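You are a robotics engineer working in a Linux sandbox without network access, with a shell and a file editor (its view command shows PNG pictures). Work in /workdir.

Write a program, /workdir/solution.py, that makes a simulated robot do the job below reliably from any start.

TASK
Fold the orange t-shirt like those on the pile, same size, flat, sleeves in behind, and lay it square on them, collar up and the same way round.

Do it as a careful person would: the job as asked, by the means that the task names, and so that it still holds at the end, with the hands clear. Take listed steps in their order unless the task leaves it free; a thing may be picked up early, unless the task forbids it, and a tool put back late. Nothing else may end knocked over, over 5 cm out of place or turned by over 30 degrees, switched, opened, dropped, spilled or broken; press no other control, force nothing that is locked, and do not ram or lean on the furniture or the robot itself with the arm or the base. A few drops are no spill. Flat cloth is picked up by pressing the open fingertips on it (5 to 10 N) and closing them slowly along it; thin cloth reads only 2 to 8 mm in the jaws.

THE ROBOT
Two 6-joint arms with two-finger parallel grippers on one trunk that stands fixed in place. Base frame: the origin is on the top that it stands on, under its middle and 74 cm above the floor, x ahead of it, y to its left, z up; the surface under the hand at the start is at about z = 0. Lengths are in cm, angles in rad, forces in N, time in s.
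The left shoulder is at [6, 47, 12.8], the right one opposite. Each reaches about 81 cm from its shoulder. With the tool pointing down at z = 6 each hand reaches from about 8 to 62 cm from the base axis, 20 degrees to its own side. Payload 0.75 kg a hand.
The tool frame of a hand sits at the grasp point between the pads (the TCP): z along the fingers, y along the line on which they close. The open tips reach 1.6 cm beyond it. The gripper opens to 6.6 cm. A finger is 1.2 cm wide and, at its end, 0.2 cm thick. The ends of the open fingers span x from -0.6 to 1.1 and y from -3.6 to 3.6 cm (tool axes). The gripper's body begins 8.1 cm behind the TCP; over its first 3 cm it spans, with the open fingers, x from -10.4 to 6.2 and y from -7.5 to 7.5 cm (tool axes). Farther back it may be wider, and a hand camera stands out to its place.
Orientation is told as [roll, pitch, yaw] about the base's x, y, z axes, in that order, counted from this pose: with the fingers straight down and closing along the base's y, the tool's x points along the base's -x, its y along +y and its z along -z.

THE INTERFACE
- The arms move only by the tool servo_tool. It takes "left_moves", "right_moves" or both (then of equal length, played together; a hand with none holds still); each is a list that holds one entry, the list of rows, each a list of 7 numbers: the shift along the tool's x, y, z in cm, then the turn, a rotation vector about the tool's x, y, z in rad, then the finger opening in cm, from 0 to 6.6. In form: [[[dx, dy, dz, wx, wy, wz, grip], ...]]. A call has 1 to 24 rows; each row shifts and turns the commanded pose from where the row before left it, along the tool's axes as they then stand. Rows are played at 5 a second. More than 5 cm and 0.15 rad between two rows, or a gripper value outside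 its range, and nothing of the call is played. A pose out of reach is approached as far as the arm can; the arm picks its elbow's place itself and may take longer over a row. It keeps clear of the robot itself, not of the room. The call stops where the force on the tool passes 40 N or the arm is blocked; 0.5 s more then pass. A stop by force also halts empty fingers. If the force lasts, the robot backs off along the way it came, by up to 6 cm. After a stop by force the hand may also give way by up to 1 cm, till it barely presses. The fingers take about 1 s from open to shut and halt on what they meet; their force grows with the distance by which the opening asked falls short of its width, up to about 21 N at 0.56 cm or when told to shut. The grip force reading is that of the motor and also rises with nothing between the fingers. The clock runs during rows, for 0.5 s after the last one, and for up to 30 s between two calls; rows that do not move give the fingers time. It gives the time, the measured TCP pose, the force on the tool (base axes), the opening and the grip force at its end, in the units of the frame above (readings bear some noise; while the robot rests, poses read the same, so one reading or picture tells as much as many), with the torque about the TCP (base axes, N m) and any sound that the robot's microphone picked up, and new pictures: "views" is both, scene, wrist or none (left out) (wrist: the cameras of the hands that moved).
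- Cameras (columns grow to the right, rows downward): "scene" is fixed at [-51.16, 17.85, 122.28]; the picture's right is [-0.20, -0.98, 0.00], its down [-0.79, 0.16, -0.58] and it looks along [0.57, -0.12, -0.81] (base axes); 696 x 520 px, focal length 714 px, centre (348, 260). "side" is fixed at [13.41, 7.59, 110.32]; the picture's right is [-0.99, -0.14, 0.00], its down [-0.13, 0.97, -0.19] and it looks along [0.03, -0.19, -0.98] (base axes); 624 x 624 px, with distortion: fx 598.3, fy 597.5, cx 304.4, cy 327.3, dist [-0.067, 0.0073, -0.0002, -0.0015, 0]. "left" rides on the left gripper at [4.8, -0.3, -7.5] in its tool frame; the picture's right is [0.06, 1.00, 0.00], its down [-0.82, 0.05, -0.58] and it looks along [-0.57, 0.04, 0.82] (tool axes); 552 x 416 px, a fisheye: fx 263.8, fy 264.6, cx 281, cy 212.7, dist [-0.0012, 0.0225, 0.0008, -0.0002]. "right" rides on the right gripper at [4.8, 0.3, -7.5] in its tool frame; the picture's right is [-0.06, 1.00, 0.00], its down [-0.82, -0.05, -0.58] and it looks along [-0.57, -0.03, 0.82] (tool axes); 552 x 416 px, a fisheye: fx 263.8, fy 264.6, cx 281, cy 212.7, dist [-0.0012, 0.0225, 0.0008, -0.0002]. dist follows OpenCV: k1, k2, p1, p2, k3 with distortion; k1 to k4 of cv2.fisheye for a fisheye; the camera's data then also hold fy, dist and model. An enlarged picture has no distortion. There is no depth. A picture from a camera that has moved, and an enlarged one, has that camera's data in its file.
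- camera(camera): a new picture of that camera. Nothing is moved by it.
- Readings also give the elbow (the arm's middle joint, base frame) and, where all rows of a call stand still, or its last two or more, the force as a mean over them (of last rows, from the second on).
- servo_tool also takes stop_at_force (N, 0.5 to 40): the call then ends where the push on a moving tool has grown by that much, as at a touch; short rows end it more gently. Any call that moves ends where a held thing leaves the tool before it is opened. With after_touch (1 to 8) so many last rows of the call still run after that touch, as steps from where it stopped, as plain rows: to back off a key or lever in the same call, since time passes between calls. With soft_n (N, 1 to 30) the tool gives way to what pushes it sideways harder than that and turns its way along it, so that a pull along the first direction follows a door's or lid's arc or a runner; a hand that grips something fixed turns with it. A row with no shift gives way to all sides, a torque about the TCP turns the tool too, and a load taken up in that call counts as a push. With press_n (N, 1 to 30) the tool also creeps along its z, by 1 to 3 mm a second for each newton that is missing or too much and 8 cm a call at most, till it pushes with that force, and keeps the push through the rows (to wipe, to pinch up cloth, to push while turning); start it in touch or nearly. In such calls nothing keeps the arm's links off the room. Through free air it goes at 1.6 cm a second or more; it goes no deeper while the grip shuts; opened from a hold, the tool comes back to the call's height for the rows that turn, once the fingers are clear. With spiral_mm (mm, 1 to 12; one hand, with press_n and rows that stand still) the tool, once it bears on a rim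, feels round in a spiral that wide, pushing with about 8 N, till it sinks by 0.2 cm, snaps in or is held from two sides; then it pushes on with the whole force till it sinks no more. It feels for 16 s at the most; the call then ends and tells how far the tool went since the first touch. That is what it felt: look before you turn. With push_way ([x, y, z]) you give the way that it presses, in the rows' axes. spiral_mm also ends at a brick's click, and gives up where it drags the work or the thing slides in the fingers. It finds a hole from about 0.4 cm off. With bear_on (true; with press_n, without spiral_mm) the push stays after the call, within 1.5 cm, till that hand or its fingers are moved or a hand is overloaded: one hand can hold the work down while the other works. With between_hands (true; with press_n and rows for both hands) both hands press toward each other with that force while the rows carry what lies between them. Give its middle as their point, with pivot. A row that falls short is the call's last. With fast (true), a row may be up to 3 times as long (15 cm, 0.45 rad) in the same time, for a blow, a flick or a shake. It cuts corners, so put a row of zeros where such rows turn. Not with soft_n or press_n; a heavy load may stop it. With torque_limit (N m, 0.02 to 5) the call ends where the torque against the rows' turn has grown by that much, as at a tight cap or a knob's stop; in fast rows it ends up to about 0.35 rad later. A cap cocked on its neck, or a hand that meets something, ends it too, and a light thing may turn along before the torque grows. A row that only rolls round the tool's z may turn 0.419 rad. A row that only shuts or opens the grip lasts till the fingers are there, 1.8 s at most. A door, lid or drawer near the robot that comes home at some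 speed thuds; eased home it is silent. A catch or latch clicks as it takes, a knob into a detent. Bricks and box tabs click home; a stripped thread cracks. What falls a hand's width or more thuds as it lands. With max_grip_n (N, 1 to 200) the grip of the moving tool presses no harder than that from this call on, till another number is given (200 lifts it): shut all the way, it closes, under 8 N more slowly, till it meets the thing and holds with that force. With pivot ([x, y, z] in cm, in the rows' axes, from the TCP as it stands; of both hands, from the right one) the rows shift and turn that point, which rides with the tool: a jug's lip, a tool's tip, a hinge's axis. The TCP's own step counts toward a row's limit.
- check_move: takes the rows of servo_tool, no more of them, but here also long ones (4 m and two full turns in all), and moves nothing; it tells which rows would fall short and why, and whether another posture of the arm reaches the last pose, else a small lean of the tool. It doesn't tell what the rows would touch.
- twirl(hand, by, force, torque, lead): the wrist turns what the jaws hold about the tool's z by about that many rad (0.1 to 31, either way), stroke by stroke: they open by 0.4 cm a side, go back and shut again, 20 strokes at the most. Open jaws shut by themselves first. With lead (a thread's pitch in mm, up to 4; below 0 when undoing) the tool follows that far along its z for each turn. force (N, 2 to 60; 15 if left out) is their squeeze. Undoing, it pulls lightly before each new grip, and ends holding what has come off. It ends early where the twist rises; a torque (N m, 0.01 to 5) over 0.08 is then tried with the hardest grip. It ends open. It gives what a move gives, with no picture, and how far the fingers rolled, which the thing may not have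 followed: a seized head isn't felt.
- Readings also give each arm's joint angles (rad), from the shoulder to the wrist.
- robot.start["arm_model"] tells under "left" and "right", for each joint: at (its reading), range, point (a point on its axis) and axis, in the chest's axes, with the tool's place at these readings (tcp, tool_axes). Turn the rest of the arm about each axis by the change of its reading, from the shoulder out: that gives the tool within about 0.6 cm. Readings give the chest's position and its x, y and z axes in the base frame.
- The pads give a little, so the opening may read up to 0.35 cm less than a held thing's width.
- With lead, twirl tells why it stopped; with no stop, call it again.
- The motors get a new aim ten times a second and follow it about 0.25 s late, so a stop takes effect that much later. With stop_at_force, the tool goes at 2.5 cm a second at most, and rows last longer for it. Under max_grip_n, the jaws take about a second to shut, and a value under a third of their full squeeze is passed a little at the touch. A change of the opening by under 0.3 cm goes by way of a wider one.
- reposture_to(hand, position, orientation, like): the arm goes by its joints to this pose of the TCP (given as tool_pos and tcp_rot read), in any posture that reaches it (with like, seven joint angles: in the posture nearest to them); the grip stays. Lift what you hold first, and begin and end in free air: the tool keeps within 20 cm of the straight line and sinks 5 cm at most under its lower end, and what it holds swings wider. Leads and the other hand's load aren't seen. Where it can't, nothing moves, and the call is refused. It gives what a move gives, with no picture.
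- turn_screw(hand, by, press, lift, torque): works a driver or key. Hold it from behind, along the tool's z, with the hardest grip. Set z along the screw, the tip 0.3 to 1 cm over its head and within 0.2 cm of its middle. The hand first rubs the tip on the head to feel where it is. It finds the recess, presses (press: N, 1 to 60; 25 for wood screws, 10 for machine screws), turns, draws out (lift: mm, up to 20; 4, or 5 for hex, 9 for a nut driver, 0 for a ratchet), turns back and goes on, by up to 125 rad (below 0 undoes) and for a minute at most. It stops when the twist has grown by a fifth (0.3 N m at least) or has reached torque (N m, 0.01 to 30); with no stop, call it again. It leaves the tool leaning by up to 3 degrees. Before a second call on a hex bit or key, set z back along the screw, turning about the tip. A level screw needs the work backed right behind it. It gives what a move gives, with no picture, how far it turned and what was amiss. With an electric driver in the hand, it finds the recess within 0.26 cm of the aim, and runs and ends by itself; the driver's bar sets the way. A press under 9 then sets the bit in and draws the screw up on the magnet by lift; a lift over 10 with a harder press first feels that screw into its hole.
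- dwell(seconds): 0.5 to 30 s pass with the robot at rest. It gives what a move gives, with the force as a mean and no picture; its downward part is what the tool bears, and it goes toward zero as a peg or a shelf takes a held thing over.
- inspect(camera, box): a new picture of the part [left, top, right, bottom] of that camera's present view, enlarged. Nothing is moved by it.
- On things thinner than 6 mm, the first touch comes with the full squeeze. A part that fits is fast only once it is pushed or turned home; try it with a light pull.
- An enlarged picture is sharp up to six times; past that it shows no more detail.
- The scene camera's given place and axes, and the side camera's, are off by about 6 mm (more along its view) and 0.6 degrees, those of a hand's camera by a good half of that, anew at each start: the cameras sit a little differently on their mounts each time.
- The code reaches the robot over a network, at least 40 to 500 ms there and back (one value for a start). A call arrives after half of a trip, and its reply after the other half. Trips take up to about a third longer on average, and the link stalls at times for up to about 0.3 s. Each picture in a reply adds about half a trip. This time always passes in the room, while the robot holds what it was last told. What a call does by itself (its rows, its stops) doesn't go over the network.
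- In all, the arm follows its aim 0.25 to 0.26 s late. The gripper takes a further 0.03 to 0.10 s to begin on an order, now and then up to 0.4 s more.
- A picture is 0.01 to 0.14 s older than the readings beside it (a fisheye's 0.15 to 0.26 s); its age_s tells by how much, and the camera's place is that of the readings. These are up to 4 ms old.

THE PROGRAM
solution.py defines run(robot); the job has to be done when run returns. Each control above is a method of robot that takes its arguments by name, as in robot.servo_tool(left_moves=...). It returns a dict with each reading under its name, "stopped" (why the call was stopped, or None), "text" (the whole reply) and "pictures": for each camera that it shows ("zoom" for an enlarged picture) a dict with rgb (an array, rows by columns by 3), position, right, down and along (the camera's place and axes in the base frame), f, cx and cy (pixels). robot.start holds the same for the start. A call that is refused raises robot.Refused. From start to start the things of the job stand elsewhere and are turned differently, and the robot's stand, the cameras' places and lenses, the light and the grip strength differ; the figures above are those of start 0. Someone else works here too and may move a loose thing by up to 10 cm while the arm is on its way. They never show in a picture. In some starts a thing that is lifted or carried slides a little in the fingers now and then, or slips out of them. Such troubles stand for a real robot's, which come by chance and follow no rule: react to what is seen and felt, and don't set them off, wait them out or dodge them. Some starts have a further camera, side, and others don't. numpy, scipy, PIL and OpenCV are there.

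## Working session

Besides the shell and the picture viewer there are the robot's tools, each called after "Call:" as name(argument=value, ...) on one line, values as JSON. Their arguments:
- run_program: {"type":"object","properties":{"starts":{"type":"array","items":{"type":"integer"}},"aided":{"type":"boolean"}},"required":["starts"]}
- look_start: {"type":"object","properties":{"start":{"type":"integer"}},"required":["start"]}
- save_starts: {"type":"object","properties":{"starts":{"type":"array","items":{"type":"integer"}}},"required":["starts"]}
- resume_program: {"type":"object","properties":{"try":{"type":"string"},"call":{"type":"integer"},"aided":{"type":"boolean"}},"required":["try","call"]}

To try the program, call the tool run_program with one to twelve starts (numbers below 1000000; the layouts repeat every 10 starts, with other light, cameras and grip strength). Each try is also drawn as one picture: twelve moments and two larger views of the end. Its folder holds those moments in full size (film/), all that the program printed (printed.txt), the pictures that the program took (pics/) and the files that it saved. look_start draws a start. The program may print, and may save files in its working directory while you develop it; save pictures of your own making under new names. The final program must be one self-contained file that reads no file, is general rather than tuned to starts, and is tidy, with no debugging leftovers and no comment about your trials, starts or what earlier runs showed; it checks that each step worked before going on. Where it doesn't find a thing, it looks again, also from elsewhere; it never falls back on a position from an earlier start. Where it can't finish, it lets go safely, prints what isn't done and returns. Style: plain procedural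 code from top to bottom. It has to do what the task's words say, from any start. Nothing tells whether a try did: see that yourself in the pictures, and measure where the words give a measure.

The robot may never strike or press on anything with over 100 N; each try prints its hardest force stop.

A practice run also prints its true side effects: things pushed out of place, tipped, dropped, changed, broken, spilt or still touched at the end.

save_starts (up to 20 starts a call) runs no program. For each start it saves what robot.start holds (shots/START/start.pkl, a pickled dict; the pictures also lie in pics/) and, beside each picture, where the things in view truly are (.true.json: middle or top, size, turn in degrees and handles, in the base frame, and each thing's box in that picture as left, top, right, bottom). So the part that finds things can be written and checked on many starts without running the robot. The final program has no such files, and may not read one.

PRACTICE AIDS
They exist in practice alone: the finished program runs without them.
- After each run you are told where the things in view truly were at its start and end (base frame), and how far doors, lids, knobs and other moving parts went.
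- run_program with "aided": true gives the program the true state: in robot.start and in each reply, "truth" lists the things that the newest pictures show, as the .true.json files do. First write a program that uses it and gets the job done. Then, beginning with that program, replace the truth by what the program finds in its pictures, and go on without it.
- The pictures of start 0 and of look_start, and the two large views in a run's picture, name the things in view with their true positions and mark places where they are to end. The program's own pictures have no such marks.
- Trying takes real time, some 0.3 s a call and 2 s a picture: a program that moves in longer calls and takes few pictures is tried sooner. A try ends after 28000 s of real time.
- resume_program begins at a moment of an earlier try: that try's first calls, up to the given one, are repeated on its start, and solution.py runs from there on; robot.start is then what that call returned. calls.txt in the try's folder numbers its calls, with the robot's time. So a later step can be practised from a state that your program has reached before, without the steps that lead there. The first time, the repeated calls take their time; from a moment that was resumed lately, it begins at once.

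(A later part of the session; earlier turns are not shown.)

```bash
cd /workdir; cat src/g_steps.py
```

```text
# ---------------------------------------------------------------- spreading the shirt

def within_reach(hand, points):
    return (np.abs(reach(hand, points) - 45) < 24) & (distance(points, (0, 0)) > 17) & (points[:, 0] < 58)


def tip_spot(hand, shirt, tip, period=180):
    point = tip + 2 * inward(shirt, tip)
    yaw = nearest_yaw(hand, point, angle_of(point - tip), period)
    return {hand: (point, nearest_yaw(hand, point, yaw_by_pile(point, yaw)))}


def loose_tip(shirt, turn_over):
    """A spot on a part that stands out. The left hand turns the shirt over if it takes it from the right."""
    for hand in HANDS:
        points = outline(shirt)
        points = points[within_reach(hand, points) & (off_pile(points) > 4)]
        if len(points):
            liking = points @ ((0.1, -0.25) if turn_over else (0.15, 0.4))
            return tip_spot(hand, shirt, points[np.argmax(distance(points, GRID[shirt].mean(0)) + liking)])
    pile = state["pile"]
    points = GRID[opened(shirt, 1.5) & (off_pile(GRID) < -2.5)]
    if not len(points):
        raise Setback("the shirt lies out of reach")
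    shoulder = placed([pile["length"] / 2, pile["width"] / 2 - 4.5], pile["frame"])
    return {"left": (points[np.argmin(distance(points, shoulder))], pile["frame"][2])}


def far_end(shirt, hand):
    """A spot on the end that lies farthest from the other hand."""
    points = outline(shirt)
    return tip_spot(hand, shirt, points[np.argmax(distance(points, state[other(hand)]))], 90)


def draw_out(hand):
    """Lift the shirt with one hand, lay it in a line across the table and take its lowest corner with the other."""
    start = state[hand][:2]
    track = {"left": [at([38, 12], 42), at([44, -5], 50, -50, (0, 0)), at([47, 3], 43), at([48, 21], 18), at([48, 37], 3, -30, 30 * way(-15))],
             "right": [at([44, -2], 42), at([44, 5], 50, 50, (0, 0)), at([47, -3], 43), at([48, -21], 18), at([48, -28], 11, 30, 15 * way(15))]}
    move({hand: [at(start + 0.2 * (FRONT - start), 22, grip=0), *track[hand]]}, carrying=holds(hand))
    state["label"] = "dragged"  #dbg
    grasp(lambda shirt: far_end(shirt, other(hand)), find_shirt())


def snagged(hand):
    """Whether cloth hangs on the fingers of an open hand."""
    camera = state["robot"].camera(camera=hand)["pictures"][hand]
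    beyond = fingertip(hand) + np.linspace((0, -4.5, 1), (0, 4.5, 1), 19) @ measured_pose(hand)[1].T
    return ndimage.map_coordinates(orange(camera["rgb"]), project(camera, beyond).T[::-1], order=0).sum() > 1


def free_cuff(shirt):
    """The cuff that sticks out when the shirt was laid down by its other cuff and a hem corner."""
    beyond = GRID[..., 0] > 37
    fits = [fit_flat(shirt, np.array([33, GRID[shirt].mean(0)[1], angle]), 1.0, beyond) for angle in (45, -45)]
    frame, misfit = min(fits, key=lambda fit: fit[1])
    say("cuff", frame, misfit)  #dbg
    if misfit > 85:
        raise Setback("no sleeve came free")
    hand, side = ("right", -1) if frame[2] > 0 else ("left", 1)
    points = outline(shirt)
    return tip_spot(hand, shirt, points[np.argmin(distance(points, placed([5, 23.5 * side], frame)))], 1)


def shows_hem(shirt, tolerance):
    hem, misfit = fit_hem(shirt)
    say("hem", hem, misfit)  #dbg
    return misfit < tolerance and abs(hem[2]) < 40


def lay_in_front(spans, track):
    """Hang the shirt between the hands and lay it down with its lower end pointing away."""
    carry({hand: [at(z=16), at(point, track[0][1] + 3, yaw, (0, 0))] for (hand, point), yaw in zip(pair(FRONT, 0, spans[0] - 6).items(), (-55, 55))})
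    span = stretch(FRONT, 0, spans)
    say("span", span)  #dbg
    lay(pair(np.array([30, FRONT[1]]), 0, span - 1.5), 180, track)


def shake_out(handled):
    """Work from corner to corner until the shirt lies on its front with the hem spread out."""
    caught = [hand for hand in HANDS if handled and snagged(hand)]
    turn_over = False
    if not caught:
        state["label"] = "start"  #dbg
        shirt = find_shirt()
        turn_over = not handled or shows_print(shirt)
        grasp(lambda shirt: loose_tip(shirt, turn_over), shirt, gap=5, height=1.0)
        caught = [hand for hand in HANDS if holds(hand)]
    say("shake", caught, turn_over)  #dbg
    if not handled:
        state["shift"][other(caught[0])] = state["shift"][caught[0]]
    draw_out(caught[0])
    if not turn_over:
        let_go(caught[:1])
        step_aside(caught[:1])
        draw_out(other(caught[0]))
    lay_in_front((43, 46, 48, 50, 52), [(24, 30, 0), (24, 27, 0), (19, 22, 0), (12.5, 14, 0), (4, 4.5, 0), (1, 2, 0)])
    state["label"] = "diag"  #dbg
    shirt = find_shirt()
    if not shows_hem(shirt, 22):
        let_go(free_cuff(shirt))
        grasp(free_cuff, shirt)
    lay_in_front((41, 43.5), [(24, 35, 0)] * 3 + [(23, 33, 0), (5, 17, 0), (1, 8, 0), (0, 2, 0)])
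    let_go(HANDS)
    step_aside()
    state["label"] = "rect"  #dbg
    shirt = find_shirt()
    if not shows_hem(shirt, 34) or shows_print(shirt):
        raise Setback("the shirt did not open out on its front")
    return shirt


def folding_places():
    """Frames for laying the shirt out clear of everything, and for folding it within reach of both hands."""
    frames = np.stack(np.meshgrid(np.arange(30, 40, 0.5), np.arange(10, 32, 0.5), np.arange(140, 166, 2.0)), -1).reshape(-1, 3)

    def spots(*points):
        points = np.array(points, float)
        return frames[:, None, :2] + points[:, :1] * way(frames[:, 2]).T[:, None] + points[:, 1:] * way(frames[:, 2] + 90).T[:, None]

    def cost(*lacks):
        return sum(np.maximum(lack.max(-1), 0) ** 2 for lack in lacks)

    room = cost(2 * (spots([-24, -7], HEM * MIRROR)[..., 0] - 58), 8 - distance(spots(CUFF, SEAM), (0, 0)),
                15 - reach("left", spots(NECK, NECK * MIRROR, SEAM * MIRROR)))
    laying = cost(1.5 * (1.5 - off_pile(spots(*np.linspace(SEAM, HEM, 12)))), 1.5 * (2.5 - off_pile(spots(CUFF, UNDER_CUFF))),
                  reach("right", spots([-20, 14])) - 66)
    folding = cost(reach("right", spots([19, 7.5], [-21, 7.5])) - 66, 19 - reach("left", spots([19, -7.5])),
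                   3 - off_pile(spots(*np.linspace([19, 9.5], [-21, 9.5], 12))))
    both = np.argmin(room + laying + folding + 0.01 * frames[:, 1])
    if (room + laying + folding)[both] < 9:
        return frames[both], frames[both]
    second = frames[np.argmin(room + folding + 0.02 * frames[:, 1])]
    return frames[np.argmin(room + laying + 0.02 * (distance(frames, second) - 6) ** 2 + 0.025 * (frames[:, 2] - second[2]) ** 2)], second


def hem_corners(shirt):
    hem, _ = fit_hem(shirt)
    spots = {}
    for hand, side in (("left", 1), ("right", -1)):
        across = side_edge(shirt, hem, -4, side) - 2 * side
        spots[hand] = placed([top_edge(shirt, hem, across) - 0.8, across], hem), hem[2] + 90
    return spots


def edge_spot(shirt, frame, sleeve, side):
    """A spot for the left hand on a sleeve, or on the side edge near the hem, with room for the outer finger beside the pile."""
    along = -16.0
    if sleeve:
        along = 1 + max(np.arange(5.5, 9.6, 0.5), key=lambda x: min(side * side_edge(shirt, frame, x, side), 18.2) - 0.2 * x)
    across = side_edge(shirt, frame, along, side) - side * (0.9 if sleeve else 0.5)
    while off_pile(placed([along, across + 2.5 * side], frame)) < 1.2:
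        across -= 0.3 * side
    return {"left": (placed([along, across], frame), frame[2] - 180)}


def lay_flat(shirt, place):
    """Hang the shirt by its hem corners and lay it out on its front beside the pile; the right hand keeps its corner."""
    back = place[2] - 180
    grasp(hem_corners, shirt)
    span = distance(fingertip("left"), fingertip("right"))
    carry({hand: [at(state[hand][:2] - (10, 0), 16), at(state[hand][:2] - (14, 0), 40), at(point, 47, back + 90, (0, 0))]
           for hand, point in pair(place[:2], back, span).items()})
    span = max(stretch(place[:2], back, (28.5, 30)), span)
    say("span", span)  #dbg
    lay(pair(placed([-20, 0], place) + (state["shift"]["left"] + state["shift"]["right"]) / 2, back, span), back,
        [(left, 46, 0) for left in (23, 27, 31, 35, 39, 42, 43.5, 44, 44, 44, 44)]
        + [(44, 43, 0), (36, 37, 0), (20, 22.5, 0), (3, 4.5, 12), (0, 2, 12)])
    let_go(["left"])
    step_aside(["left"])
    state["label"] = "flat"  #dbg
    shirt = find_shirt()
    frame, misfit = fit_flat(shirt, place, 0.2, distance(GRID, fingertip("right")) > 9)
    say("flat", frame, misfit)  #dbg
    if misfit > 140 or shows_print(shirt):
        raise Setback("the shirt did not lie flat on its front")
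    return shirt, frame


# ---------------------------------------------------------------- folding

def side_edges(shirt, frame, side):
    return np.array([side_edge(shirt, frame, along, side) for along in STATIONS])


def along_line(frame, across):
    """The frame moved onto the line that lies so far across it at the stations."""
    slope, middle = stats.siegelslopes(across, STATIONS)
    return np.array([*placed([0, middle], frame), frame[2] + np.degrees(slope)])


def fold_held_edge(frame, held, line, rise):
    """Fold what the hands hold over a line along the shirt, allowing for the cloth that the bend takes up; look at the result."""
    say("pinched at", *held.values(), "line", line)  #dbg
    ends = {hand: placed([x, 2 * line - y + np.clip(0.5 * (y - line), -2.4, 2.4)], frame) for hand, (x, y) in held.items()}
    tilts = {"left": state["left"][4:6] + 35 * np.sign(line) * way(frame[2] + 90), "right": np.zeros(2)}
    move(swing(ends, 2.0, tilts, rise), step=4)
    let_go(held)
    step_aside(held)
    state["label"] = "side"  #dbg
    return find_shirt()


def fold_near_side(shirt, frame, closer, line):
    """Fold in the side next to the pile by its sleeve and hem corner, first sliding the shirt to a closer frame if there is one."""
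    grasp(lambda shirt: edge_spot(shirt, frame, True, 1), shirt)
    held = {hand: within(held_point(hand), frame) for hand in HANDS}
    if closer is not None:
        carry({hand: [at(placed(held[hand] - (0, z / 3), step) + state["shift"][hand], z, state[hand][3] + step[2] - frame[2], (0, 0))
                      for step in (frame, closer)] for hand, z in (("left", 9), ("right", 2.5))}, step=2.5)
        frame = closer
    shirt = fold_held_edge(frame, {"left": held["left"] - (0, 0.8), "right": held["right"] + (0, 2.6)}, line, 0.38 if closer is None else 0.2)
    frame, misfit = fit_flat(shirt, frame, 0.2, within(GRID, frame)[..., 1] < 6)
    say("shifted", frame, misfit, side_edges(shirt, frame, 1))  #dbg
    return shirt, frame


def fold_in(shirt, frame, sleeve, side, line):
    """Fold a sleeve or the lower part of a side in over a line, unless it is there already; the other edge tells how the shirt slid."""
    for leeway in (2.3, 2.9, 3.5):
        if side * side_edge(shirt, frame, 7.0 if sleeve else -16.0, side) < line + leeway:
            break
        other_edge = side_edges(shirt, frame, -side)
        grasp(lambda shirt: edge_spot(shirt, frame, sleeve, side), shirt)
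        shirt = fold_held_edge(frame, {"left": within(held_point("left"), frame)}, side * line, 0.38 if sleeve else 0.7)
        frame = along_line(frame, side_edges(shirt, frame, -side) - other_edge)
        say("shifted", frame, side_edges(shirt, frame, side))  #dbg
    return shirt, frame


def middle_line(shirt, frame):
    return along_line(frame, (side_edges(shirt, frame, 1) + side_edges(shirt, frame, -1)) / 2)


def collar_middle(shirt, frame):
    """How far across a frame the collar lies, going by its two ends, which stand out from the shoulders."""
    return np.mean([farthest(shirt, frame, (1, 0.1 * side), lambda x, y: side * y > 1.5)[1] for side in (1, -1)])


def fold_sides(shirt, frame, closer):
    """Fold both sides in with their sleeves, so that a strip almost as wide as the pile remains."""
    half = state["pile"]["width"] / 2 - 0.7
    shirt, frame = fold_near_side(shirt, frame, closer, half)
    shirt, frame = fold_in(shirt, frame, True, 1, half)
    shirt, frame = fold_in(shirt, frame, False, 1, half - 0.8)
    surplus = np.clip(0.4 * (side_edge(shirt, frame, 7.0, 1) - half + 0.5), -0.5, 1)
    shirt, frame = fold_in(shirt, frame, True, -1, half - surplus)
    shirt, frame = fold_in(shirt, frame, False, -1, half - 1.7)
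    closeup("zstrip", frame, 24)  #dbg
    neck, frame = placed([NECK[0], 0], frame), middle_line(shirt, frame)
    widths = side_edges(shirt, frame, 1) - side_edges(shirt, frame, -1)
    say("strip", widths, collar_middle(shirt, frame), within(neck, frame)[1])  #dbg
    if np.abs(widths - 2 * half)[2:].max() > 4 or abs(collar_middle(shirt, frame) + within(neck, frame)[1]) > 4.4:
        raise Setback("the sides did not fold straight")
    return shirt, frame


def shoulders(shirt, frame):
    """Spots beside the two ends of the collar."""
    frame = middle_line(shirt, frame)
    middle = np.mean([side_edge(shirt, frame, 14, side) for side in (1, -1)]) / 2
    left, right = (placed([top_edge(shirt, frame, across) - 2.0, across], frame) for across in (middle - SH, middle + SH))
    yaw, lean = (frame[2] - 90, -6) if reach("left", left) > 21 else (bearing("left", left) + 135, 0)
    return {"left": (left, yaw, lean * way(yaw)), "right": (right, bearing("right", right), 34 * way(bearing("right", right)))}


def crease_slope(shirt, frame):
    across = np.arange(-6.0, 7)
    return np.polyfit(across, [top_edge(shirt, frame, y) for y in across], 1)[0]


def fold_in_half(shirt, frame):
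    """Bring the shoulders down over the hem, which turns the collar up; on the way, even out the pull so that the crease runs square."""
    for _ in range(3):
        shirt = grasp(lambda shirt: shoulders(shirt, frame), shirt, gap=5.8, height=0.4)
        frame = middle_line(shirt, frame)
        crease = farthest(shirt, frame, (1, 0))[0] - state["pile"]["length"] - 0.6
        held = {hand: within(held_point(hand), frame) for hand in HANDS}
        say("pinched at", *held.values(), "crease", crease)  #dbg
        ends = {hand: placed([2 * crease - x, y], frame) for hand, (x, y) in held.items()}
        paths = swing(ends, 2.2, {"left": np.zeros(2), "right": 38 * way(80)}, 0.29)
        back = {hand: [at(state[hand], 1.5)] for hand in HANDS}
        move({hand: path[:1] for hand, path in paths.items()}, step=3)
        if all(holds(hand) for hand in HANDS):
            break
        move(back)
        let_go(HANDS)
        step_aside()
        shirt = find_shirt()
    else:
        raise Setback("the shoulders slipped out of the fingers")
    for stage in (slice(1, 3), slice(3, 4)):
        carry({hand: path[stage] for hand, path in paths.items()}, step=4)
        state["label"] = "mid"  #dbg
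        slope = crease_slope(find_shirt(1.5), frame)
        say("slope", np.degrees(slope))  #dbg
        for hand in HANDS:
            for aim in paths[hand][stage.stop:]:
                aim[:2] -= np.clip(GAIN * (stage.stop == 4) * slope * held[hand][1], -1.5, 1.5) * way(frame[2])
    move({hand: path[4:] for hand, path in paths.items()}, step=4)
    keep("over", state["robot"].camera(camera="side"))  #dbg
    let_go(HANDS)
    step_aside()
    state["label"] = "half"  #dbg
    shirt = find_shirt(1.5)
    angle = frame[2] - 180 - np.degrees(crease_slope(shirt, frame)) / 2
    say("slope", 2 * (frame[2] - 180 - angle))  #dbg
    frame, length, width = box_around(shirt, angle)
    say("half", frame, length, width, "fill", 100 * area(shirt) / length / width)  #dbg
    closeup("zhalf", frame, 17)  #dbg
    if not is_folded(shirt, angle, 5.5, 0.75):
        raise Setback("the shirt did not fold in half neatly")
    return shirt, np.array([*frame[:2], angle])


def is_folded(shirt, angle, tolerance, fill):
    """Whether the shirt is square and of the pile's size, with nothing sticking out at its sides."""
    frame, length, width = box_around(shirt, angle)
    sides = np.quantile(within(GRID[shirt], frame)[:, 1], (0.1, 0.9))
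    sticking_out = width / 2 - np.abs(sides).min() - np.ptp(sides) / 8
    return (max(abs(length - state["pile"]["length"]), abs(width - state["pile"]["width"])) < tolerance
            and sticking_out < tolerance - 1 and area(shirt) > fill * length * width and not shows_print(shirt))


# ---------------------------------------------------------------- stacking

def facing_tilt(hand, angle, back=0):
    """The tilt with which the hands clear each other across the shirt, and the mast as they lean back from it."""
    return (0.3 * back - 33 * SIDES[hand]) * way(angle + 90) - back * way(angle)


def crease_spots(shirt, frame):
    """Spots on the crease, far enough in for the folded sides to hang straight from them."""
    crease = farthest(shirt, frame, (-1, 0))[0]
    middle = np.mean([side_edge(shirt, frame, crease + 4, side) for side in (1, -1)])
    spots = {}
    for hand, side in SIDES.items():
        across = middle + 6 * side
        edge = farthest(shirt, frame, (-1, 0), lambda x, y: np.abs(y - across) < 0.4)[0]
        spots[hand] = placed([edge + 1.2, across], frame), frame[2] - 90 * side, facing_tilt(hand, frame[2])
    return spots


def lay_on_pile(shirt, frame):
    """Hang the folded shirt by its crease and lay it on the pile, collar first."""
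    _, length, _ = box_around(shirt, frame[2])
    grasp(lambda shirt: crease_spots(shirt, frame), shirt, gap=5, height=1.3)
    held = {hand: within(held_point(hand), frame) for hand in HANDS}
    say("held at", *held.values())  #dbg
    middle, hang = (held["left"] + held["right"]) / 2, length - 3.5
    yaws = {hand: state[hand][3] - frame[2] for hand in HANDS}

    def go(frame, origin, track):
        paths = {hand: [] for hand in HANDS}
        for along, z, back in track:
            for hand in HANDS:
                point = placed(held[hand] - middle + origin + (along, 0), frame) + state["shift"][hand]
                paths[hand].append(at(point, z + sag(hand, point), yaws[hand] + frame[2], facing_tilt(hand, frame[2], back)))
        carry(paths, step=3.5)

    high = PILE_TOP + hang + 7
    go(frame, middle, [(0, ground(frame) + 5, 0), (0.6 * hang, high, 0)])
    keep("hang", state["robot"].camera(camera="scene"))  #dbg
    goal, origin = follow_pile() + (0, 0, 2), (3.1 - length / 2, 0)
    go(goal, origin, [(hang, high - 1.5, 0)] * 3)
    keep("hang2", state["robot"].camera(camera="scene"))  #dbg
    go(goal, origin, [(along, PILE_TOP + z, back) for along, z, back in (
        (hang, hang + 0.5, 0), (0.47 * hang, 0.53 * hang, 8), (2, 3.7, 28), (0, 2.0, 28))])
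    carry({hand: [at(2 * state[hand][:2] - fingertip(hand)[:2])] for hand in HANDS})
    keep("held_end", state["robot"].camera(camera="side"))  #dbg
    move({hand: [at(grip=3.5), at(z=PILE_TOP + 12)] for hand in HANDS}, step=3)


def pat_down():
    """Pat out the bulges that the fingers have left along the crease."""
    path = []
    for spot in ((-7, -4.5), (-7, 4.5), (-1, 4.5), (-1, -4.5)):
        point = placed(spot, state["pile"]["frame"]) + state["shift"]["right"]
        path += [at(point, PILE_TOP + z, bearing("right", point), (0, 0), 4) for z in (9, 3.3, 1.8, 1.8, 9, 9)]
    move({"right": path})


def check_stack():
    """See that the shirt lies folded on the pile, edge over edge."""
    goal, pile = follow_pile(), state["pile"]
    state["label"] = "end"  #dbg
    shirt = find_shirt(PILE_TOP + 1.5)
    points = within(outline(shirt), goal)
    edges = np.abs([points.max(0), points.min(0)]) - [pile["length"] / 2, pile["width"] / 2]
    closeup("zend", goal, 17); frame, length, width = box_around(shirt, goal[2])  #dbg
    say("end", within(frame[:2], goal), frame[2] - goal[2], length, width, "fill", 100 * area(shirt) / length / width, "edges", edges)  #dbg
    if not is_folded(shirt, goal[2], 2.5, 0.85):
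        raise Setback("the fold came loose on the way to the pile")
    if np.abs(edges).max() > 2.5:
        raise Setback("the shirt does not lie square on the pile")


def run(robot):
    take_over(robot)
    state["cameras"] = fixed_cameras()
    for attempt in range(ATTEMPTS):
        try:
            step_aside()
            if "pile" not in state:
                state["label"] = "pile"  #dbg
                state["pile"] = find_pile()
            shirt = shake_out(attempt > 0)
            follow_pile()
            first, second = folding_places()
            state["place"], state["second"] = first, second; say("places", first, second)  #dbg
            shirt, frame = lay_flat(shirt, first)
            shirt, frame = fold_sides(shirt, frame, second if (first != second).any() else None)
            shirt, frame = fold_in_half(shirt, frame)
            lay_on_pile(shirt, frame)
            step_aside()
            pat_down()
            step_aside(["right"])
            check_stack()
            print("The orange shirt lies folded on the pile.")
            if FORCE: raise Setback("forced")  #dbg
            return
        except (Setback, robot.Refused) as setback:
            trouble = str(setback)
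            say("SETBACK", trouble, traceback.format_exc()[-600:])  #dbg
        try:
            set_down()
        except (Setback, robot.Refused) as setback:
            trouble = str(setback)
        if state["reply"]["clock"] > PATIENCE: break  #dbg
    print("Not done: the orange shirt does not lie neatly folded on the pile, because " + trouble + ".")
```

```bash
cd /workdir; cat src/f_hands.py dev/dbg.py dev/v1.py ed.py
```

```text
# ---------------------------------------------------------------- handling cloth

def off_pile(points):
    """How far points lie outside the pile."""
    pile = state["pile"]
    return (np.abs(within(points, pile["frame"])) - [pile["length"] / 2, pile["width"] / 2]).max(-1)


def ground(point, margin=0.0):
    return PILE_TOP * (off_pile(point[:2]) < margin)


def nearest_yaw(hand, point, yaw, period=180):
    return bearing(hand, point) + wrap(yaw - bearing(hand, point), period)


def yaw_by_pile(point, yaw):
    """Close to the pile, the fingers have to open along its edge."""
    pile = state["pile"]
    if off_pile(point) > 6.5:
        return yaw
    return pile["frame"][2] + 90 * np.argmax(np.abs(within(point, pile["frame"])) - [pile["length"] / 2, pile["width"] / 2])


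def grip_pose(hand, point, yaw, tilt=(0, 0)):
    """The yaw and the least tilt that reach a point of the table with both fingertips level."""
    aside = wrap(yaw - bearing(hand, point), 180)
    for limit in (45, 20, 0):
        lean = np.clip(aside, -limit, limit)
        turned = yaw + (lean - aside) * (reach(hand, point) > 56 or limit < 45)
        needed = workable_tilt(hand, at(point + 1.5 * way(bearing(hand, point)), 0, turned, tilt, 0), way(bearing(hand, point) + lean))
        if np.linalg.norm(needed) < 54:
            return turned, needed
    raise Setback("the shirt lies out of reach")


def hover(spots, shirt, height):
    """Bring the hands over their spots; their own cameras tell where the cloth lies, and whether it still does as mapped."""
    paths = {}
    for hand, (point, *stance) in spots.items():
        if point[0] > WALL_X - 2.5 or not 14 < reach(hand, point) < 73 or distance(point, (0, 0)) < 7:
            raise Setback("the shirt lies out of reach")
        low = max(ground(point) + height + 4.5, ground(point, 4) + 1.8)
        clear = max(low + 4, ground(point, 6) + 7)
        paths[hand] = [at(z=max(clear, state[hand][2])), at(point + state["shift"][hand], clear, *grip_pose(hand, point, *stance), OPEN),
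                       at(z=low), at()]
    move(paths, views="wrist")
    for hand in spots:
        mend_command(hand)
    keep("hover", spots=spots, mask=shirt, shift=dict(state["shift"]))  #dbg
    for hand, (point, *_) in spots.items():
        view, free = top_view(hand, state["reply"]["pictures"][hand], ground(point) + height)
        weight = free * np.exp(-distance(GRID, point + state["shift"][hand]) ** 2 / 50)
        more, mismatch = offset(shifted(shirt, state["shift"][hand]), np.ones(MAP_SHAPE, bool), shirt_colours(view), weight)
        say("shift", hand, state["shift"][hand] + more, "mismatch", mismatch, "of", float(weight.sum() / PX ** 2))  #dbg
        if mismatch > 10 or np.linalg.norm(more) > 3.5:
            return False
        state["shift"][hand] = state["shift"][hand] + more
    return True


def pinch(points, gap, height, firmer):
    """Press the open fingertips on the cloth and close them along it."""
    goals = {hand: point + state["shift"][hand] for hand, point in points.items()}
    aims = {hand: goal - 0.4 * way(bearing(hand, goal)) for hand, goal in goals.items()}
    for _ in range(2):
        move({hand: [at(aim, ground(points[hand]) + z, grip=gap) for z in (height + 2.2, height + 0.7, 0.65 - reach(hand, aim) / 65)]
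              for hand, aim in aims.items()})
        aims = {hand: aim + goals[hand] - fingertip(hand)[:2] for hand, aim in aims.items() if distance(fingertip(hand), goals[hand]) > 1.0}
        if not aims:
            break
    for _ in range(2):
        loose = [hand for hand in points if state["reply"][hand + "_ft_force"][2] < 5]
        if loose:
            move({hand: [at(z=state[hand][2] - reach(hand, points[hand]) / 105), at()] for hand in loose})
    depths = {hand: fingertip(hand)[2] - (1 + firmer) * reach(hand, goal) / 71 for hand, goal in goals.items()}
    move({hand: [at(z=z) for z in np.linspace(state[hand][2], depth, 4)[1:]] + [at(grip=gap / 2), at(grip=0)] for hand, depth in depths.items()})
    return all(holds(hand) for hand in points)


def grasp(choose, shirt, gap=4.0, height=0.3):
    """Pinch the shirt at the spots (point, yaw, tilt) that choose picks on its map; look again after a miss. Gives the latest map."""
    for attempt in range(4):
        spots = choose(shirt)
        if hover(spots, shirt, height) or attempt > 0:
            with contextlib.suppress(Setback):
                if pinch({hand: spot[0] for hand, spot in spots.items()}, min(gap + 0.7 * attempt, OPEN), height, 0.2 * attempt):
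                    return shirt
        let_go(spots)
        step_aside(spots)
        shirt = find_shirt()
    raise Setback("the fingers caught no cloth")


def held_point(hand):
    """The point of the map that a hand holds."""
    return fingertip(hand)[:2] - state["shift"][hand]


def carry(paths, step=4.8):
    move(paths, step, carrying=True)


def let_go(hands):
    """Open the hands and draw them off the cloth along their fingers."""
    paths = {}
    for hand in hands:
        back = [state[hand][:3] - length * state["commanded"][hand][1][:, 2] for length in (1.8, 5.5)]
        paths[hand] = [at(z=max(state[hand][2], fingertip(hand)[2])), at(grip=max(3.5, state[hand][6]))] + [at(point, point[2]) for point in back] + [at(z=max(back[1][2], 12))]
    move(paths)


def step_aside(hands=HANDS):
    rest = {"left": (27, 54), "right": (30, -38)}
    move({hand: [at(rest[hand], 26, bearing(hand, rest[hand]), (0, 0))] for hand in hands})


def set_down():
    """Free both hands, laying what one of them carries on the table in front."""
    carrying = [hand for hand in HANDS if holds(hand) and fingertip(hand)[2] > 10][:1]
    others = [hand for hand in HANDS if hand not in carrying]
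    let_go(others)
    step_aside(others)
    for hand in carrying:
        point = FRONT * (1, 2 * np.sign(SHOULDER[hand][1]))
        move({hand: [at(point, max(state[hand][2], 30), bearing(hand, point), (0, 0)), at(z=6)]})
        let_go(carrying)
        step_aside(carrying)


def pair(middle, direction, span):
    """Where the two hands stand, side by side across a direction."""
    return {"left": middle + span / 2 * way(direction + 90), "right": middle - span / 2 * way(direction + 90)}


def stretch(middle, direction, spans):
    """Part the hands by stages until the cloth between them is taut; gives the span that keeps it nearly so."""
    for span in spans:
        carry({hand: [at(point)] for hand, point in pair(middle, direction, span).items()})
        lag = span - distance(fingertip("left"), fingertip("right"))
        if lag > 1.7:
            return span - 2 * lag + 2.5
    return span - 1


def lay(ends, direction, track):
    """Lay hanging cloth out behind the hands, which travel in a direction; a track lists the way left to go, height and tilt."""
    carry({hand: [at(end - left * way(direction), max(z, ground(end - left * way(direction), 5) + 2.3), tilt=tilt * way(direction))
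                  for left, z, tilt in track] for hand, end in ends.items()})


def swing(ends, height, tilts, rise):
    """Paths that swing the held edge over to its ends, tilting the hands on the way; rise is their height for their length."""
    paths = {}
    for hand, end in ends.items():
        start, end = state[hand].copy(), end + state["shift"][hand]
        length = distance(start, end)
        if rise > 0.5:
            track = [(0.2, 0.45 * length + 1), (0.7, rise * length + 1.2), (1.1, 0.55 * length + 1), (1.06, height + 1.5), (1, height)]
        else:
            track = [((1 - np.cos(a)) / 2, np.interp(a, (0, np.pi), (max(start[2], 0.5), height)) + (rise * length + 0.8) * np.sin(a))
                     for a in np.linspace(0, np.pi, 7)[1:]]
        paths[hand] = [at(start[:2] + part * (end - start[:2]), z, tilt=start[4:6] + min(part, 1) * (tilts[hand] - start[4:6]))
                       for part, z in track]
    return paths



import os, pickle, time, traceback
T0=time.time(); COUNT=[0]
START=int(re.search(r"start(\d+)",os.getcwd()).group(1)) if "start" in os.getcwd() else 0
def say(*a):
    with open("log.txt","a") as f: print(*[np.round(x,1).tolist() if isinstance(x,(np.ndarray,float,np.floating)) else x for x in a],file=f)
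def log(r,hands):
    extra=[l for l in r["text"].split("\n") if not l.startswith(("left_","right_","chest","clock","left joints","right joints","pictures"))]
    if extra: say("  TEXT",str(extra)[:300])
    for h in hands:
        say(f"  [{time.time()-T0:.0f}s {r['clock']}] {h[0]}",state[h],"err",np.array(r[h+'_tool_pos'])-state['commanded'][h][0],"F",r[h+'_ft_force'],"gap",r[h+'_finger_gap'])
def keep(name,reply=None,**kw):
    reply=reply or state["reply"]
    t=[x for x in reply.get("truth") or [] if x["name"].startswith("orange")]
    t=t[0] if t else None
    say(f"#{COUNT[0]:02d} {name}",*([t.get(k) for k in ("own_corners","neck","top_z")] if t else []))
    pickle.dump(dict(kw,pictures=reply["pictures"],truth=t,reply={k:v for k,v in reply.items() if k not in("pictures","arm_model")}),open(f"s{COUNT[0]:02d}_{name}.pkl","wb")); COUNT[0]+=1
def closeup(name,centre,r=22,camera="side"):
    cam=state["robot"].start["pictures"][camera];H,W=cam["rgb"].shape[:2]
    uv=project(cam,[[centre[0]+x,centre[1]+y,0] for x in (-r,r) for y in (-r,r)])
    keep(name,state["robot"].inspect(camera=camera,box=[int(x) for x in np.clip([*uv.min(0),*uv.max(0)],0,[W-1,H-1]*2)]))



SH = (6.7, 7.3)[START % 2]
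GAIN, PATIENCE, FORCE = 1.3, 150, False
say("variant", SH)
import sys; sys.path.insert(0,'/workdir')
import re
def sub(f,a,b):
    p='/workdir/'+('src/' if '/' not in f else '')+f+'.py';s=open(p).read();assert s.count(a)==1,(f,a,s.count(a));open(p,'w').write(s.replace(a,b))
def func(f,name,new):
    p='/workdir/src/'+f+'.py';s=open(p).read()
    m=re.search(r'^def '+name+r'\(.*?(?=^def |^# -----|\Z)',s,re.S|re.M);assert m,name
    open(p,'w').write(s[:m.start()]+(new.strip('\n')+'\n\n\n' if new else '')+s[m.end():])
```

```bash
cd /workdir; cat src/c_vision.py src/d_model.py src/e_pile.py; cat sm.sh judge.py
```

```text
# ---------------------------------------------------------------- pictures

def project(camera, points):
    """Pixels at which a camera shows points of the base frame."""
    rays = np.asarray(points, float) - np.asarray(camera["position"])
    x, y, z = (rays @ np.asarray(camera[axis]) for axis in ("right", "down", "along"))
    k = camera.get("dist")
    if camera.get("model") == "fisheye":
        r = np.hypot(x, y) + 1e-9
        t = np.arctan2(r, z)
        scale = t * np.polyval([k[3], k[2], k[1], k[0], 1], t * t) / r
        u, v = x * scale, y * scale
    else:
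        u, v = x / np.maximum(z, 1e-3), y / np.maximum(z, 1e-3)
        if k is not None:
            r2 = np.minimum(u * u + v * v, 2)
            scale = np.polyval([k[4], k[1], k[0], 1], r2)
            u, v = (u * scale + 2 * k[2] * u * v + k[3] * (r2 + 2 * u * u),
                    v * scale + 2 * k[3] * u * v + k[2] * (r2 + 2 * v * v))
    return np.stack([camera["cx"] + camera["f"] * u, camera["cy"] + camera.get("fy", camera["f"]) * v], -1)


def channels(view):
    return cv2.GaussianBlur(view, (3, 3), 0).astype(np.float32).transpose(2, 0, 1)


def orange(view):
    r, g, b = channels(view)
    return (r > 1.38 * g + 4) & (r > 1.8 * b + 4)


def yellow(view):
    r, g, b = channels(view)
    return (g > 1.45 * b + 4) & (r > g) & ~orange(view)


def shirt_colours(view):
    return orange(view) | yellow(view)


def pile_colour(view):
    """What has the colour of the largest dyed thing that is not orange."""
    colours = channels(view).transpose(1, 2, 0) + 4
    tint = np.log(colours) - np.log(colours).mean(-1, keepdims=True)
    tint -= np.median(tint[colours.min(-1) >= np.quantile(colours.min(-1), 0.8)], axis=0)
    strength = np.linalg.norm(tint, axis=-1)
    dyed = opened((strength > 0.3) & (tint[..., 0] < 0.1) & (colours.max(-1) > 40), 0.6)
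    if not dyed.any():
        return dyed
    own = np.median(tint[largest_blob(dyed)], axis=0)
    return opened(dyed & (tint @ unit(own) > 0.93 * strength) & (strength > 0.55 * np.linalg.norm(own)), 0.6)


def disc(radius):
    size = 2 * int(round(radius * PX)) + 1
    return cv2.getStructuringElement(cv2.MORPH_ELLIPSE, (size, size))


def opened(mask, radius):
    return cv2.morphologyEx(mask.astype(np.uint8), cv2.MORPH_OPEN, disc(radius)) > 0


def widened(mask, radius):
    return cv2.dilate(mask.astype(np.uint8), disc(radius)) > 0


def shifted(mask, shift):
    return ndimage.shift(mask, -np.asarray(shift) * PX, order=0)


def hull(mask):
    filled = np.zeros(mask.shape, np.uint8)
    if mask.any():
        cv2.fillConvexPoly(filled, cv2.convexHull(cv2.findNonZero(mask.astype(np.uint8))), 1)
    return filled > 0


def largest_blob(mask):
    mask = cv2.morphologyEx(mask.astype(np.uint8), cv2.MORPH_CLOSE, disc(0.4))
    contours = cv2.findContours(mask, cv2.RETR_EXTERNAL, cv2.CHAIN_APPROX_NONE)[0]
    blob = np.zeros(mask.shape, np.uint8)
    if contours:
        cv2.drawContours(blob, [max(contours, key=cv2.contourArea)], 0, 1, -1)
    return blob > 0


def outline(mask):
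    contours = cv2.findContours(mask.astype(np.uint8), cv2.RETR_EXTERNAL, cv2.CHAIN_APPROX_NONE)[0]
    return from_map(max(contours, key=cv2.contourArea)[:, 0])


def area(mask):
    return mask.sum() / PX ** 2


def inward(mask, point, radius=4.0):
    """The direction from a point on the outline into the cloth."""
    return unit(GRID[mask & (distance(GRID, point) < radius)].mean(0) - point)


def top_view(name, camera, height):
    """A picture redrawn on the table map, true for things at the given height, and where nothing hides these."""
    eye = np.asarray(camera["position"])
    rays = np.dstack([GRID, np.full(MAP_SHAPE, height)]) - eye
    view = cv2.remap(np.ascontiguousarray(camera["rgb"]), project(camera, eye + rays).astype(np.float32), None, cv2.INTER_LINEAR)
    if name in HANDS:
        position, axes = measured_pose(name)
        eye, rays = (eye - position) @ axes, rays @ axes
        at_tips = eye + rays * ((TIP - eye[2]) / np.maximum(rays[..., 2:], 1e-3))
        hidden = (at_tips[..., 0] < 1.0) & (np.abs(at_tips[..., 1]) > state["reply"][name + "_finger_gap"] / 2 - 0.6)
    else:
        behind = (eye[0] + rays[..., 0] * (1 - SHELF_Z / eye[2]) > SHELF_X).astype(np.uint8)
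        for point in MAST[MAST[:, 2] < 0.8 * eye[2]]:
            scale = (eye[2] - height) / (eye[2] - point[2])
            cv2.circle(behind, to_map(eye + scale * (point - eye)).astype(int).tolist(), int(2.6 * scale * PX), 1, -1)
        hidden = behind > 0
    colours = channels(view)
    light = colours.max(0)
    dark = (light < 0.35 * np.quantile(light, 0.9)) & (np.ptp(colours, axis=0) < 0.35 * light + 6)
    return view, ~hidden & ~widened(opened(dark, 0.8), 0.6)


def offset(mask, known, second_view, weight, most=4):
    """How far a second view of a thing lies from the first, and the weighted area on which they still differ."""
    def overlap(first, second):
        return cv2.matchTemplate(np.pad(first, most * PX).astype(np.float32), (second * weight).astype(np.float32), cv2.TM_CCORR)

    mismatch = (overlap(mask & known, ~second_view) + overlap(~mask & known, second_view)) / PX ** 2
    shifts = np.stack(np.indices(mismatch.shape), -1) / PX - most
    best = np.unravel_index(np.argmin(mismatch + 0.25 * (shifts ** 2).sum(-1)), mismatch.shape)
    return shifts[best], float(mismatch[best])


# ---------------------------------------------------------------- the shirt's shape

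# The flat shirt in its own frame: x toward the collar; the other side is the mirror image.
NECK, SEAM, CUFF, UNDER_CUFF, ARMPIT, HEM = np.array(
    [[21.5, 5.4], [15.7, 15.6], [10.5, 24.7], [3.5, 19.6], [3.8, 15.6], [-21.3, 15.6]])
MIRROR = np.array([1.0, -1.0])
BODY = np.array([NECK, SEAM, HEM, HEM * MIRROR, SEAM * MIRROR, NECK * MIRROR])
SLEEVE = np.array([SEAM, CUFF, UNDER_CUFF, ARMPIT])
STATIONS = np.arange(-17.0, 15, 3)


def fit_shape(mask, guess, parts, counts):
    """The frame near a guess in which a shape best explains a mask, and the area left unexplained.

    parts lists the shape's polygons with how surely each shows, counts is the part of the map that is compared.
    """
    seen, weight = (cv2.resize(m.astype(np.float32), None, fx=0.5, fy=0.5, interpolation=cv2.INTER_AREA) for m in (mask, counts))

    def misfit(frame):
        expected = np.zeros_like(seen)
        for part, sureness in parts:
            cv2.fillConvexPoly(expected, np.round((to_map(placed(part, frame)) - 0.5) * 8).astype(np.int32), sureness, shift=4)
        return float((weight * (expected * (1 - seen) + seen * (expected == 0))).sum()) * 4 / PX ** 2

    for _ in range(2):
        best = optimize.minimize(misfit, guess, method="Nelder-Mead", options={
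            "initial_simplex": np.vstack([guess, guess + np.diag([3, 3, 8])]), "maxfev": 120, "xatol": 0.05, "fatol": 0.1})
        guess = best.x
    return best.x, best.fun


def fit_flat(mask, guess, sleeves, counts):
    """Fit the flat shirt; sleeves tells how surely these lie spread out."""
    return fit_shape(mask, guess, [(SLEEVE, sleeves), (SLEEVE * MIRROR, sleeves), (BODY, 1.0)], counts)


def fit_hem(mask):
    """The frame (x outward) of the edge that looks most like the hem, and the area left unexplained."""
    points = GRID[::2, ::2][mask[::2, ::2]]
    fits = []
    for angle in range(-50, 51, 2):
        x, y = within(points, (0, 0, angle)).T
        edge = np.quantile(x, 0.99) + 0.2
        band = y[x > edge - 8]
        misfit = 16 * HEM[1] + (len(band) - 2 * (np.abs(band - band.mean()) < HEM[1]).sum()) * 4 / PX ** 2
        fits.append((np.array([*placed([edge, band.mean()], np.array([0, 0, angle])), angle]), misfit))
    return min(fits, key=lambda fit: fit[1])


def farthest(mask, frame, direction, among=None):
    """The point of the outline that lies farthest in a direction; all in the coordinates of a frame."""
    points = within(outline(mask), frame)
    if among is not None:
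        points = points[among(*points.T)]
    if not len(points):
        raise Setback("the shirt does not lie where it should")
    return points[np.argmax(points @ direction)]


def side_edge(mask, frame, along, side):
    return farthest(mask, frame, (0, side), lambda x, y: np.abs(x - along) < 0.7)[1]


def top_edge(mask, frame, across):
    return farthest(mask, frame, (1, 0), lambda x, y: np.abs(y - across) < 0.4)[0]


def box_around(mask, angle=None):
    """The frame, length and width of the smallest rectangle around a mask; x is near the angle or along the longer side."""
    middle, (length, width), turn = cv2.minAreaRect(outline(mask).astype(np.float32))
    if angle is None:
        angle = turn + 90 * (length < width)
    if abs(wrap(turn - angle, 180)) > 45:
        length, width = width, length
    return np.array([*middle, angle + wrap(turn - angle, 90)]), length, width


# ---------------------------------------------------------------- looking

def fixed_cameras():
    """The fixed cameras, the one that shows the work best coming first."""
    pictures = state["robot"].start["pictures"]
    work = (np.abs(GRID - [34, 6]) < [25, 32]).all(-1)
    return sorted((name for name in ("side", "scene") if name in pictures),
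                  key=lambda name: top_view(name, pictures[name], 0)[1][work].mean() + 0.25 * (name == "side"), reverse=True)


def survey(colours, height, what):
    """Map a thing by its colours, from more and more places until all of it has been seen."""
    found, known = np.zeros(MAP_SHAPE, bool), np.zeros(MAP_SHAPE, bool)
    holding = [fingertip(hand) for hand in HANDS if state[hand][6] == 0]
    matters = np.all([distance(GRID, point) > radius for point, radius in
                      [((0, 0), 7), *[(point, 13) for point in SHOULDER.values()], *[(point, 18) for point in holding]]], axis=0)
    missing = found
    for source in state["cameras"] + ([] if holding else [(32, 20), (32, -14)]):
        name = source
        if source not in state["cameras"]:
            spot = GRID[largest_blob(missing)].mean(0) if missing.any() else np.array(source)
            spot = np.clip(spot, (18, -28), (48, 30))
            name = "left" if spot[1] > 0 else "right"
            move({name: [at(z=28, grip=OPEN), at(spot, yaw=bearing(name, spot), tilt=(0, 0)), at()]})
        reply = state["robot"].camera(camera=name)
        keep(state.pop("label", "more"), reply)  #dbg
        view, free = top_view(name, reply["pictures"][name], height)
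        if name in HANDS:
            step_aside([name])
        part = opened(colours(view) & free, 0.2)
        if found.any():
            shift, _ = offset(found, known, part, free & widened(missing, 8))
            part, free = shifted(part, -shift), shifted(free, -shift)
        else:
            state["view"] = view
        found, known = found | part & ~known, known | free
        pieces = ndimage.label(widened(found, 0.4) | ~known)[0]
        thing = found & np.isin(pieces, pieces[largest_blob(found) & found][:1])
        mask = largest_blob(thing | hull(thing) & ~known)
        missing = widened(mask, 1.0) & ~known & matters
        if area(mask) > 120 and area(missing) < 4:
            break
    if area(mask) < 120:
        raise Setback(f"{what} is nowhere to be seen")
    return mask


def find_shirt(height=0.7):
    return survey(shirt_colours, height, "the orange shirt")


def shows_print(shirt):
    """Whether the print on the shirt's front was in the latest view."""
    return area(opened(yellow(state["view"]), 0.6) & shirt) > 3


def find_pile():
    """The top shirt of the pile: its frame (x toward the collar, where it is narrower), size and outline."""
    mask = survey(pile_colour, PILE_TOP - 0.5, "the pile")
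    frame, length, width = box_around(mask)
    along = within(GRID[mask], frame)[:, 0]
    frame[2] = wrap(frame[2] + 180 * ((along > length / 2 - 2).sum() > (along < 2 - length / 2).sum()))
    say("pile", frame, length, width)  #dbg
    shape = within(cv2.convexHull(outline(mask).astype(np.float32))[:, 0], frame)
    return {"frame": frame, "length": length + ROUNDED_EDGES, "width": width + ROUNDED_EDGES, "shape": shape}


def follow_pile():
    """See whether the pile has been moved, going by as much of it as shows."""
    pile, name = state["pile"], state["cameras"][0]
    reply = state["robot"].camera(camera=name)
    keep("follow", reply)  #dbg
    view, free = top_view(name, reply["pictures"][name], PILE_TOP - 0.5)
    counts = free & ~widened(shirt_colours(view), 1.0) & (distance(GRID, pile["frame"]) < 36)
    seen, frame = pile_colour(view) & counts, pile["frame"]
    expected = cv2.fillConvexPoly(np.zeros(MAP_SHAPE, np.uint8), np.round(to_map(placed(pile["shape"], frame))).astype(np.int32), 1) > 0
    guesses = [frame] + ([np.array([*GRID[seen].mean(0), frame[2]])] if area(seen) > 100 else [])
    moved, misfit = min((fit_shape(seen, guess, [(pile["shape"], 1.0)], counts) for guess in guesses), key=lambda fit: fit[1])
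    say("follow", moved - frame, misfit, area((seen ^ expected) & counts), area(seen & ~expected))  #dbg
    if area(seen & ~expected) > 8 and misfit < area((seen ^ expected) & counts) - 15:
        pile["frame"] = moved
        say("pile", moved)  #dbg
    return pile["frame"]


for d in runs/$1_start*; do echo "== ${d:14}"; grep -h "^SETBACK\|^slope\|^half\|^end\|^shake\|^strip\|passed its\|leant\|out of reach" $d/log.txt | sed 's/Traceback.*//;s/\^\^.*//;s/^strip \[.*\]/strip/;s/(the readings.*//' | cut -c1-${2:-130} | tr '\n' ';' ; echo; done
"""judge.py NNN : truth-based numbers for strips and ends"""
from lib import *
import sv
for d in sorted(glob.glob(f'runs/{sys.argv[1]}_start*')):
    out=[d[14:]]
    for f in sorted(glob.glob(d+'/s*_zstrip.pkl'))[-1:]:
        g=sorted(x for x in glob.glob(d+'/s*_side.pkl') if x<f)[-1];m,k,t=mask_of(g);fr,_=sv.frame_of(f)
        mid=np.mean([side_edge(m,fr,13,s) for s in(1,-1)]);tips=np.array([farthest(m,fr,(1,0),lambda x,y:s*(y-mid)>1.5) for s in(1,-1)])
        out+=['neck-mid',np.round([within(t['neck'][:2],fr)[1]-mid],1),'tips',np.round(tips[:,1]-mid,1)]
    for f in sorted(glob.glob(d+'/s*_end.pkl')):
        D=pickle.load(open(f,'rb'));t=D['truth'];n=int(d[14:])
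        if not t: continue
        b=[x for x in D['reply']['truth'] if 'blue' in x['name']];fr=BLUE[n%10]*1.
        if b: fr=np.array([*b[0]['centre'][:2],b[0]['turn']+90]) if 'turn' in b[0] else np.array([*b[0]['centre'][:2],[v for k,v in b[0].items() if 'yaw' in k or 'turn' in k][0]+90])
        c=within(np.array(t['corners'])[:,:2],fr);e=[c[1]-c[0],c[2]-c[1]];e.sort(key=lambda v:-abs(v[0]))
        out+=['\n    end c',np.round(c.mean(0),1),'size',np.round(np.linalg.norm(e,axis=1),1),'ang',round(wrap(angle_of(e[0]),180)),'neck',np.round(within(t['neck'][:2],fr),1),'top',t['top_z'],'pile',np.round(fr-BLUE[n%10],1) if b else '?']
    print(*out)
```

```bash
cd /workdir; ./sm.sh 018 200 | head -150
```

```text
bash: ./sm.sh: Permission denied
```

```bash
cd /workdir; bash sm.sh 018 200 | head -60; grep -h -B3 -A6 "passed its\|force" runs/018_start*/log.txt | head -60
```

```text
== 114
shake ['left'] True;strip -0.6 0.6;slope -4.4;slope -5.4;slope -4.4;half [43.9, 3.7, -28.3] 22.4 19.8 fill 83.9;end [0.2, 0.5] 4.4 23.0 20.0 fill 88.8 edges [[0.8, 1.5], [0.1, -0.2]];
== 123
shake ['left'] True;strip -1.4 0.0;slope -4.0;slope -5.0;slope 4.9;half [41.5, 3.9, -32.4] 21.7 19.5 fill 85.9;end [0.8, 0.6] 0.5 22.1 18.9 fill 90.2 edges [[0.7, 0.7], [-1.0, -0.5]];
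== 125
shake ['left'] True;strip -0.6 -0.2;slope 2.5;slope 2.9;slope 3.0;half [46.4, 13.3, -20.2] 23.3 20.3 fill 85.7;end [-0.4, 0.1] -2.4 23.1 19.9 fill 91.5 edges [[0.0, 0.7], [0.5, 0.5]];
== 126
shake ['left'] True;strip 0.0 -0.0;slope 3.0;slope -1.2;slope 3.7;half [42.9, 9.4, -22.7] 21.9 19.8 fill 82.9;end [0.0, 0.5] 1.9 22.3 20.2 fill 90.4 edges [[-0.2, 1.2], [-0.1, 0.4]];
== 127
shake ['left'] True;strip 1.3 0.9;slope 0.4;slope 3.1;slope 0.8;half [46.4, 12.6, -16.9] 22.1 20.4 fill 84.9;end [-0.8, -1.4] 4.4 22.5 19.9 fill 89.4 edges [[-0.8, -0.4], [0.9, 1.8]];
== 128
shake ['left'] True;strip -2.0 -1.0;slope 0.2;slope -1.0;slope 2.5;half [42.7, 2.3, -35.8] 22.3 19.1 fill 87.2;end [0.1, -0.0] -4.6 22.0 20.8 fill 88.7 edges [[0.2, 0.6], [-0.2, 1.3]];
== 129
shake ['left'] True;strip -0.5 -0.3;slope 0.5;slope -1.0;slope -2.8;half [41.3, 7.9, -24.2] 21.6 19.6 fill 86.7;end [0.2, -0.3] 0.6 20.9 19.8 fill 93.2 edges [[-0.4, 0.3], [-0.9, 0.8]];
== 130
shake ['left'] True;strip 0.3 0.7;slope 6.0;slope 1.8;slope 1.1;half [43.0, 10.7, -32.5] 21.7 24.1 fill 78.2;end [0.8, -2.6] -2.6 24.1 25.9 fill 79.0 edges [[2.0, 0.7], [-0.1, 6.3]];SETBACK the fold came loose on the way to the pile ;
== 131
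shake ['left'] True;strip -0.8 -0.2;  TEXT ['stops so far: 1, the hardest at 51 N', 'stopped in row 4 (left hand): the force on the tool passed its limit at 51 N ;slope -1.4;slope 0.9;slope -4.1;half [44.2, 15.2, -10.7] 21.9 19.2 fill 84.8;end [0.8, 0.8] 0.8 23.4 20.6 fill 85.5 edges [[1.1, 1.7], [-0.6, 0.1]];SETBACK the fold came loose on the way to the pile ;
== 132
shake ['left'] True;strip 0.8 0.8;slope -2.8;slope -3.0;slope -4.3;half [42.3, 4.6, -37.6] 23.2 22.5 fill 81.1;end [-0.5, -1.1] -5.1 23.0 22.6 fill 83.9 edges [[-0.2, 0.2], [0.4, 3.5]];SETBACK the fold came loose on the way to the pile ;
== 133
shake ['left'] True;strip -0.9 -1.1;slope -3.3;slope -1.9;slope -0.8;half [42.0, 3.4, -32.2] 23.1 19.1 fill 86.1;end [0.2, 1.2] 0.0 22.5 20.8 fill 86.2 edges [[0.2, 2.1], [-0.1, -0.4]];
== 137
shake ['left'] True;strip 0.3 0.7;slope -1.3;slope -1.6;slope 6.4;half [46.4, 13.7, -19.1] 21.9 20.3 fill 86.6;end [-0.1, -1.1] 3.5 22.2 21.8 fill 83.8 edges [[0.1, 0.8], [0.1, 2.4]];SETBACK the fold came loose on the way to the pile ;
shift right [0.2, -1.8] mismatch 3.0 of 119.5
  [1832s 182.4] l [16.7, 31.0, 0.4, 79.9, 0.0, 0.0, 6.6] err [0.5, -0.2, -0.1] F [-1.9, -0.4, 11.4] gap 6.6
  [1832s 182.4] r [12.7, 14.4, -0.3, 84.2, 3.5, 33.8, 6.6] err [0.9, 0.1, 0.4] F [-0.2, -12.1, 16.2] gap 6.6
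  TEXT ['stops so far: 1, the hardest at 51 N', 'stopped in row 4 (left hand): the force on the tool passed its limit at 51 N (the readings are from after the stop); the commanded pose is now the measured one']
  [1849s 183.9] l [16.7, 31.0, -0.1, 79.9, 0.0, 0.0, 3.3] err [0.4, -0.3, 0.4] F [-0.4, 2.1, 3.9] gap 2.8
  [1849s 183.9] r [12.7, 14.4, -1.1, 84.2, 3.5, 33.8, 3.3] err [0.6, 0.4, 1.2] F [0.3, 1.6, 0.2] gap 3.3
  TEXT ['stops so far: 1, the hardest at 51 N']
  [1867s 185.8] l [17.0, 30.7, 12.0, 79.9, 0.0, 0.0, 3.5] err [-0.3, 0.3, -0.9] F [-1.6, -0.8, -2.6] gap 3.5
  [1867s 185.8] r [12.9, 11.6, 12.0, 84.2, 3.5, 33.8, 3.5] err [-0.1, -0.1, -2.1] F [0.2, 0.4, -4.4] gap 3.5
  TEXT ['stops so far: 1, the hardest at 51 N']
```

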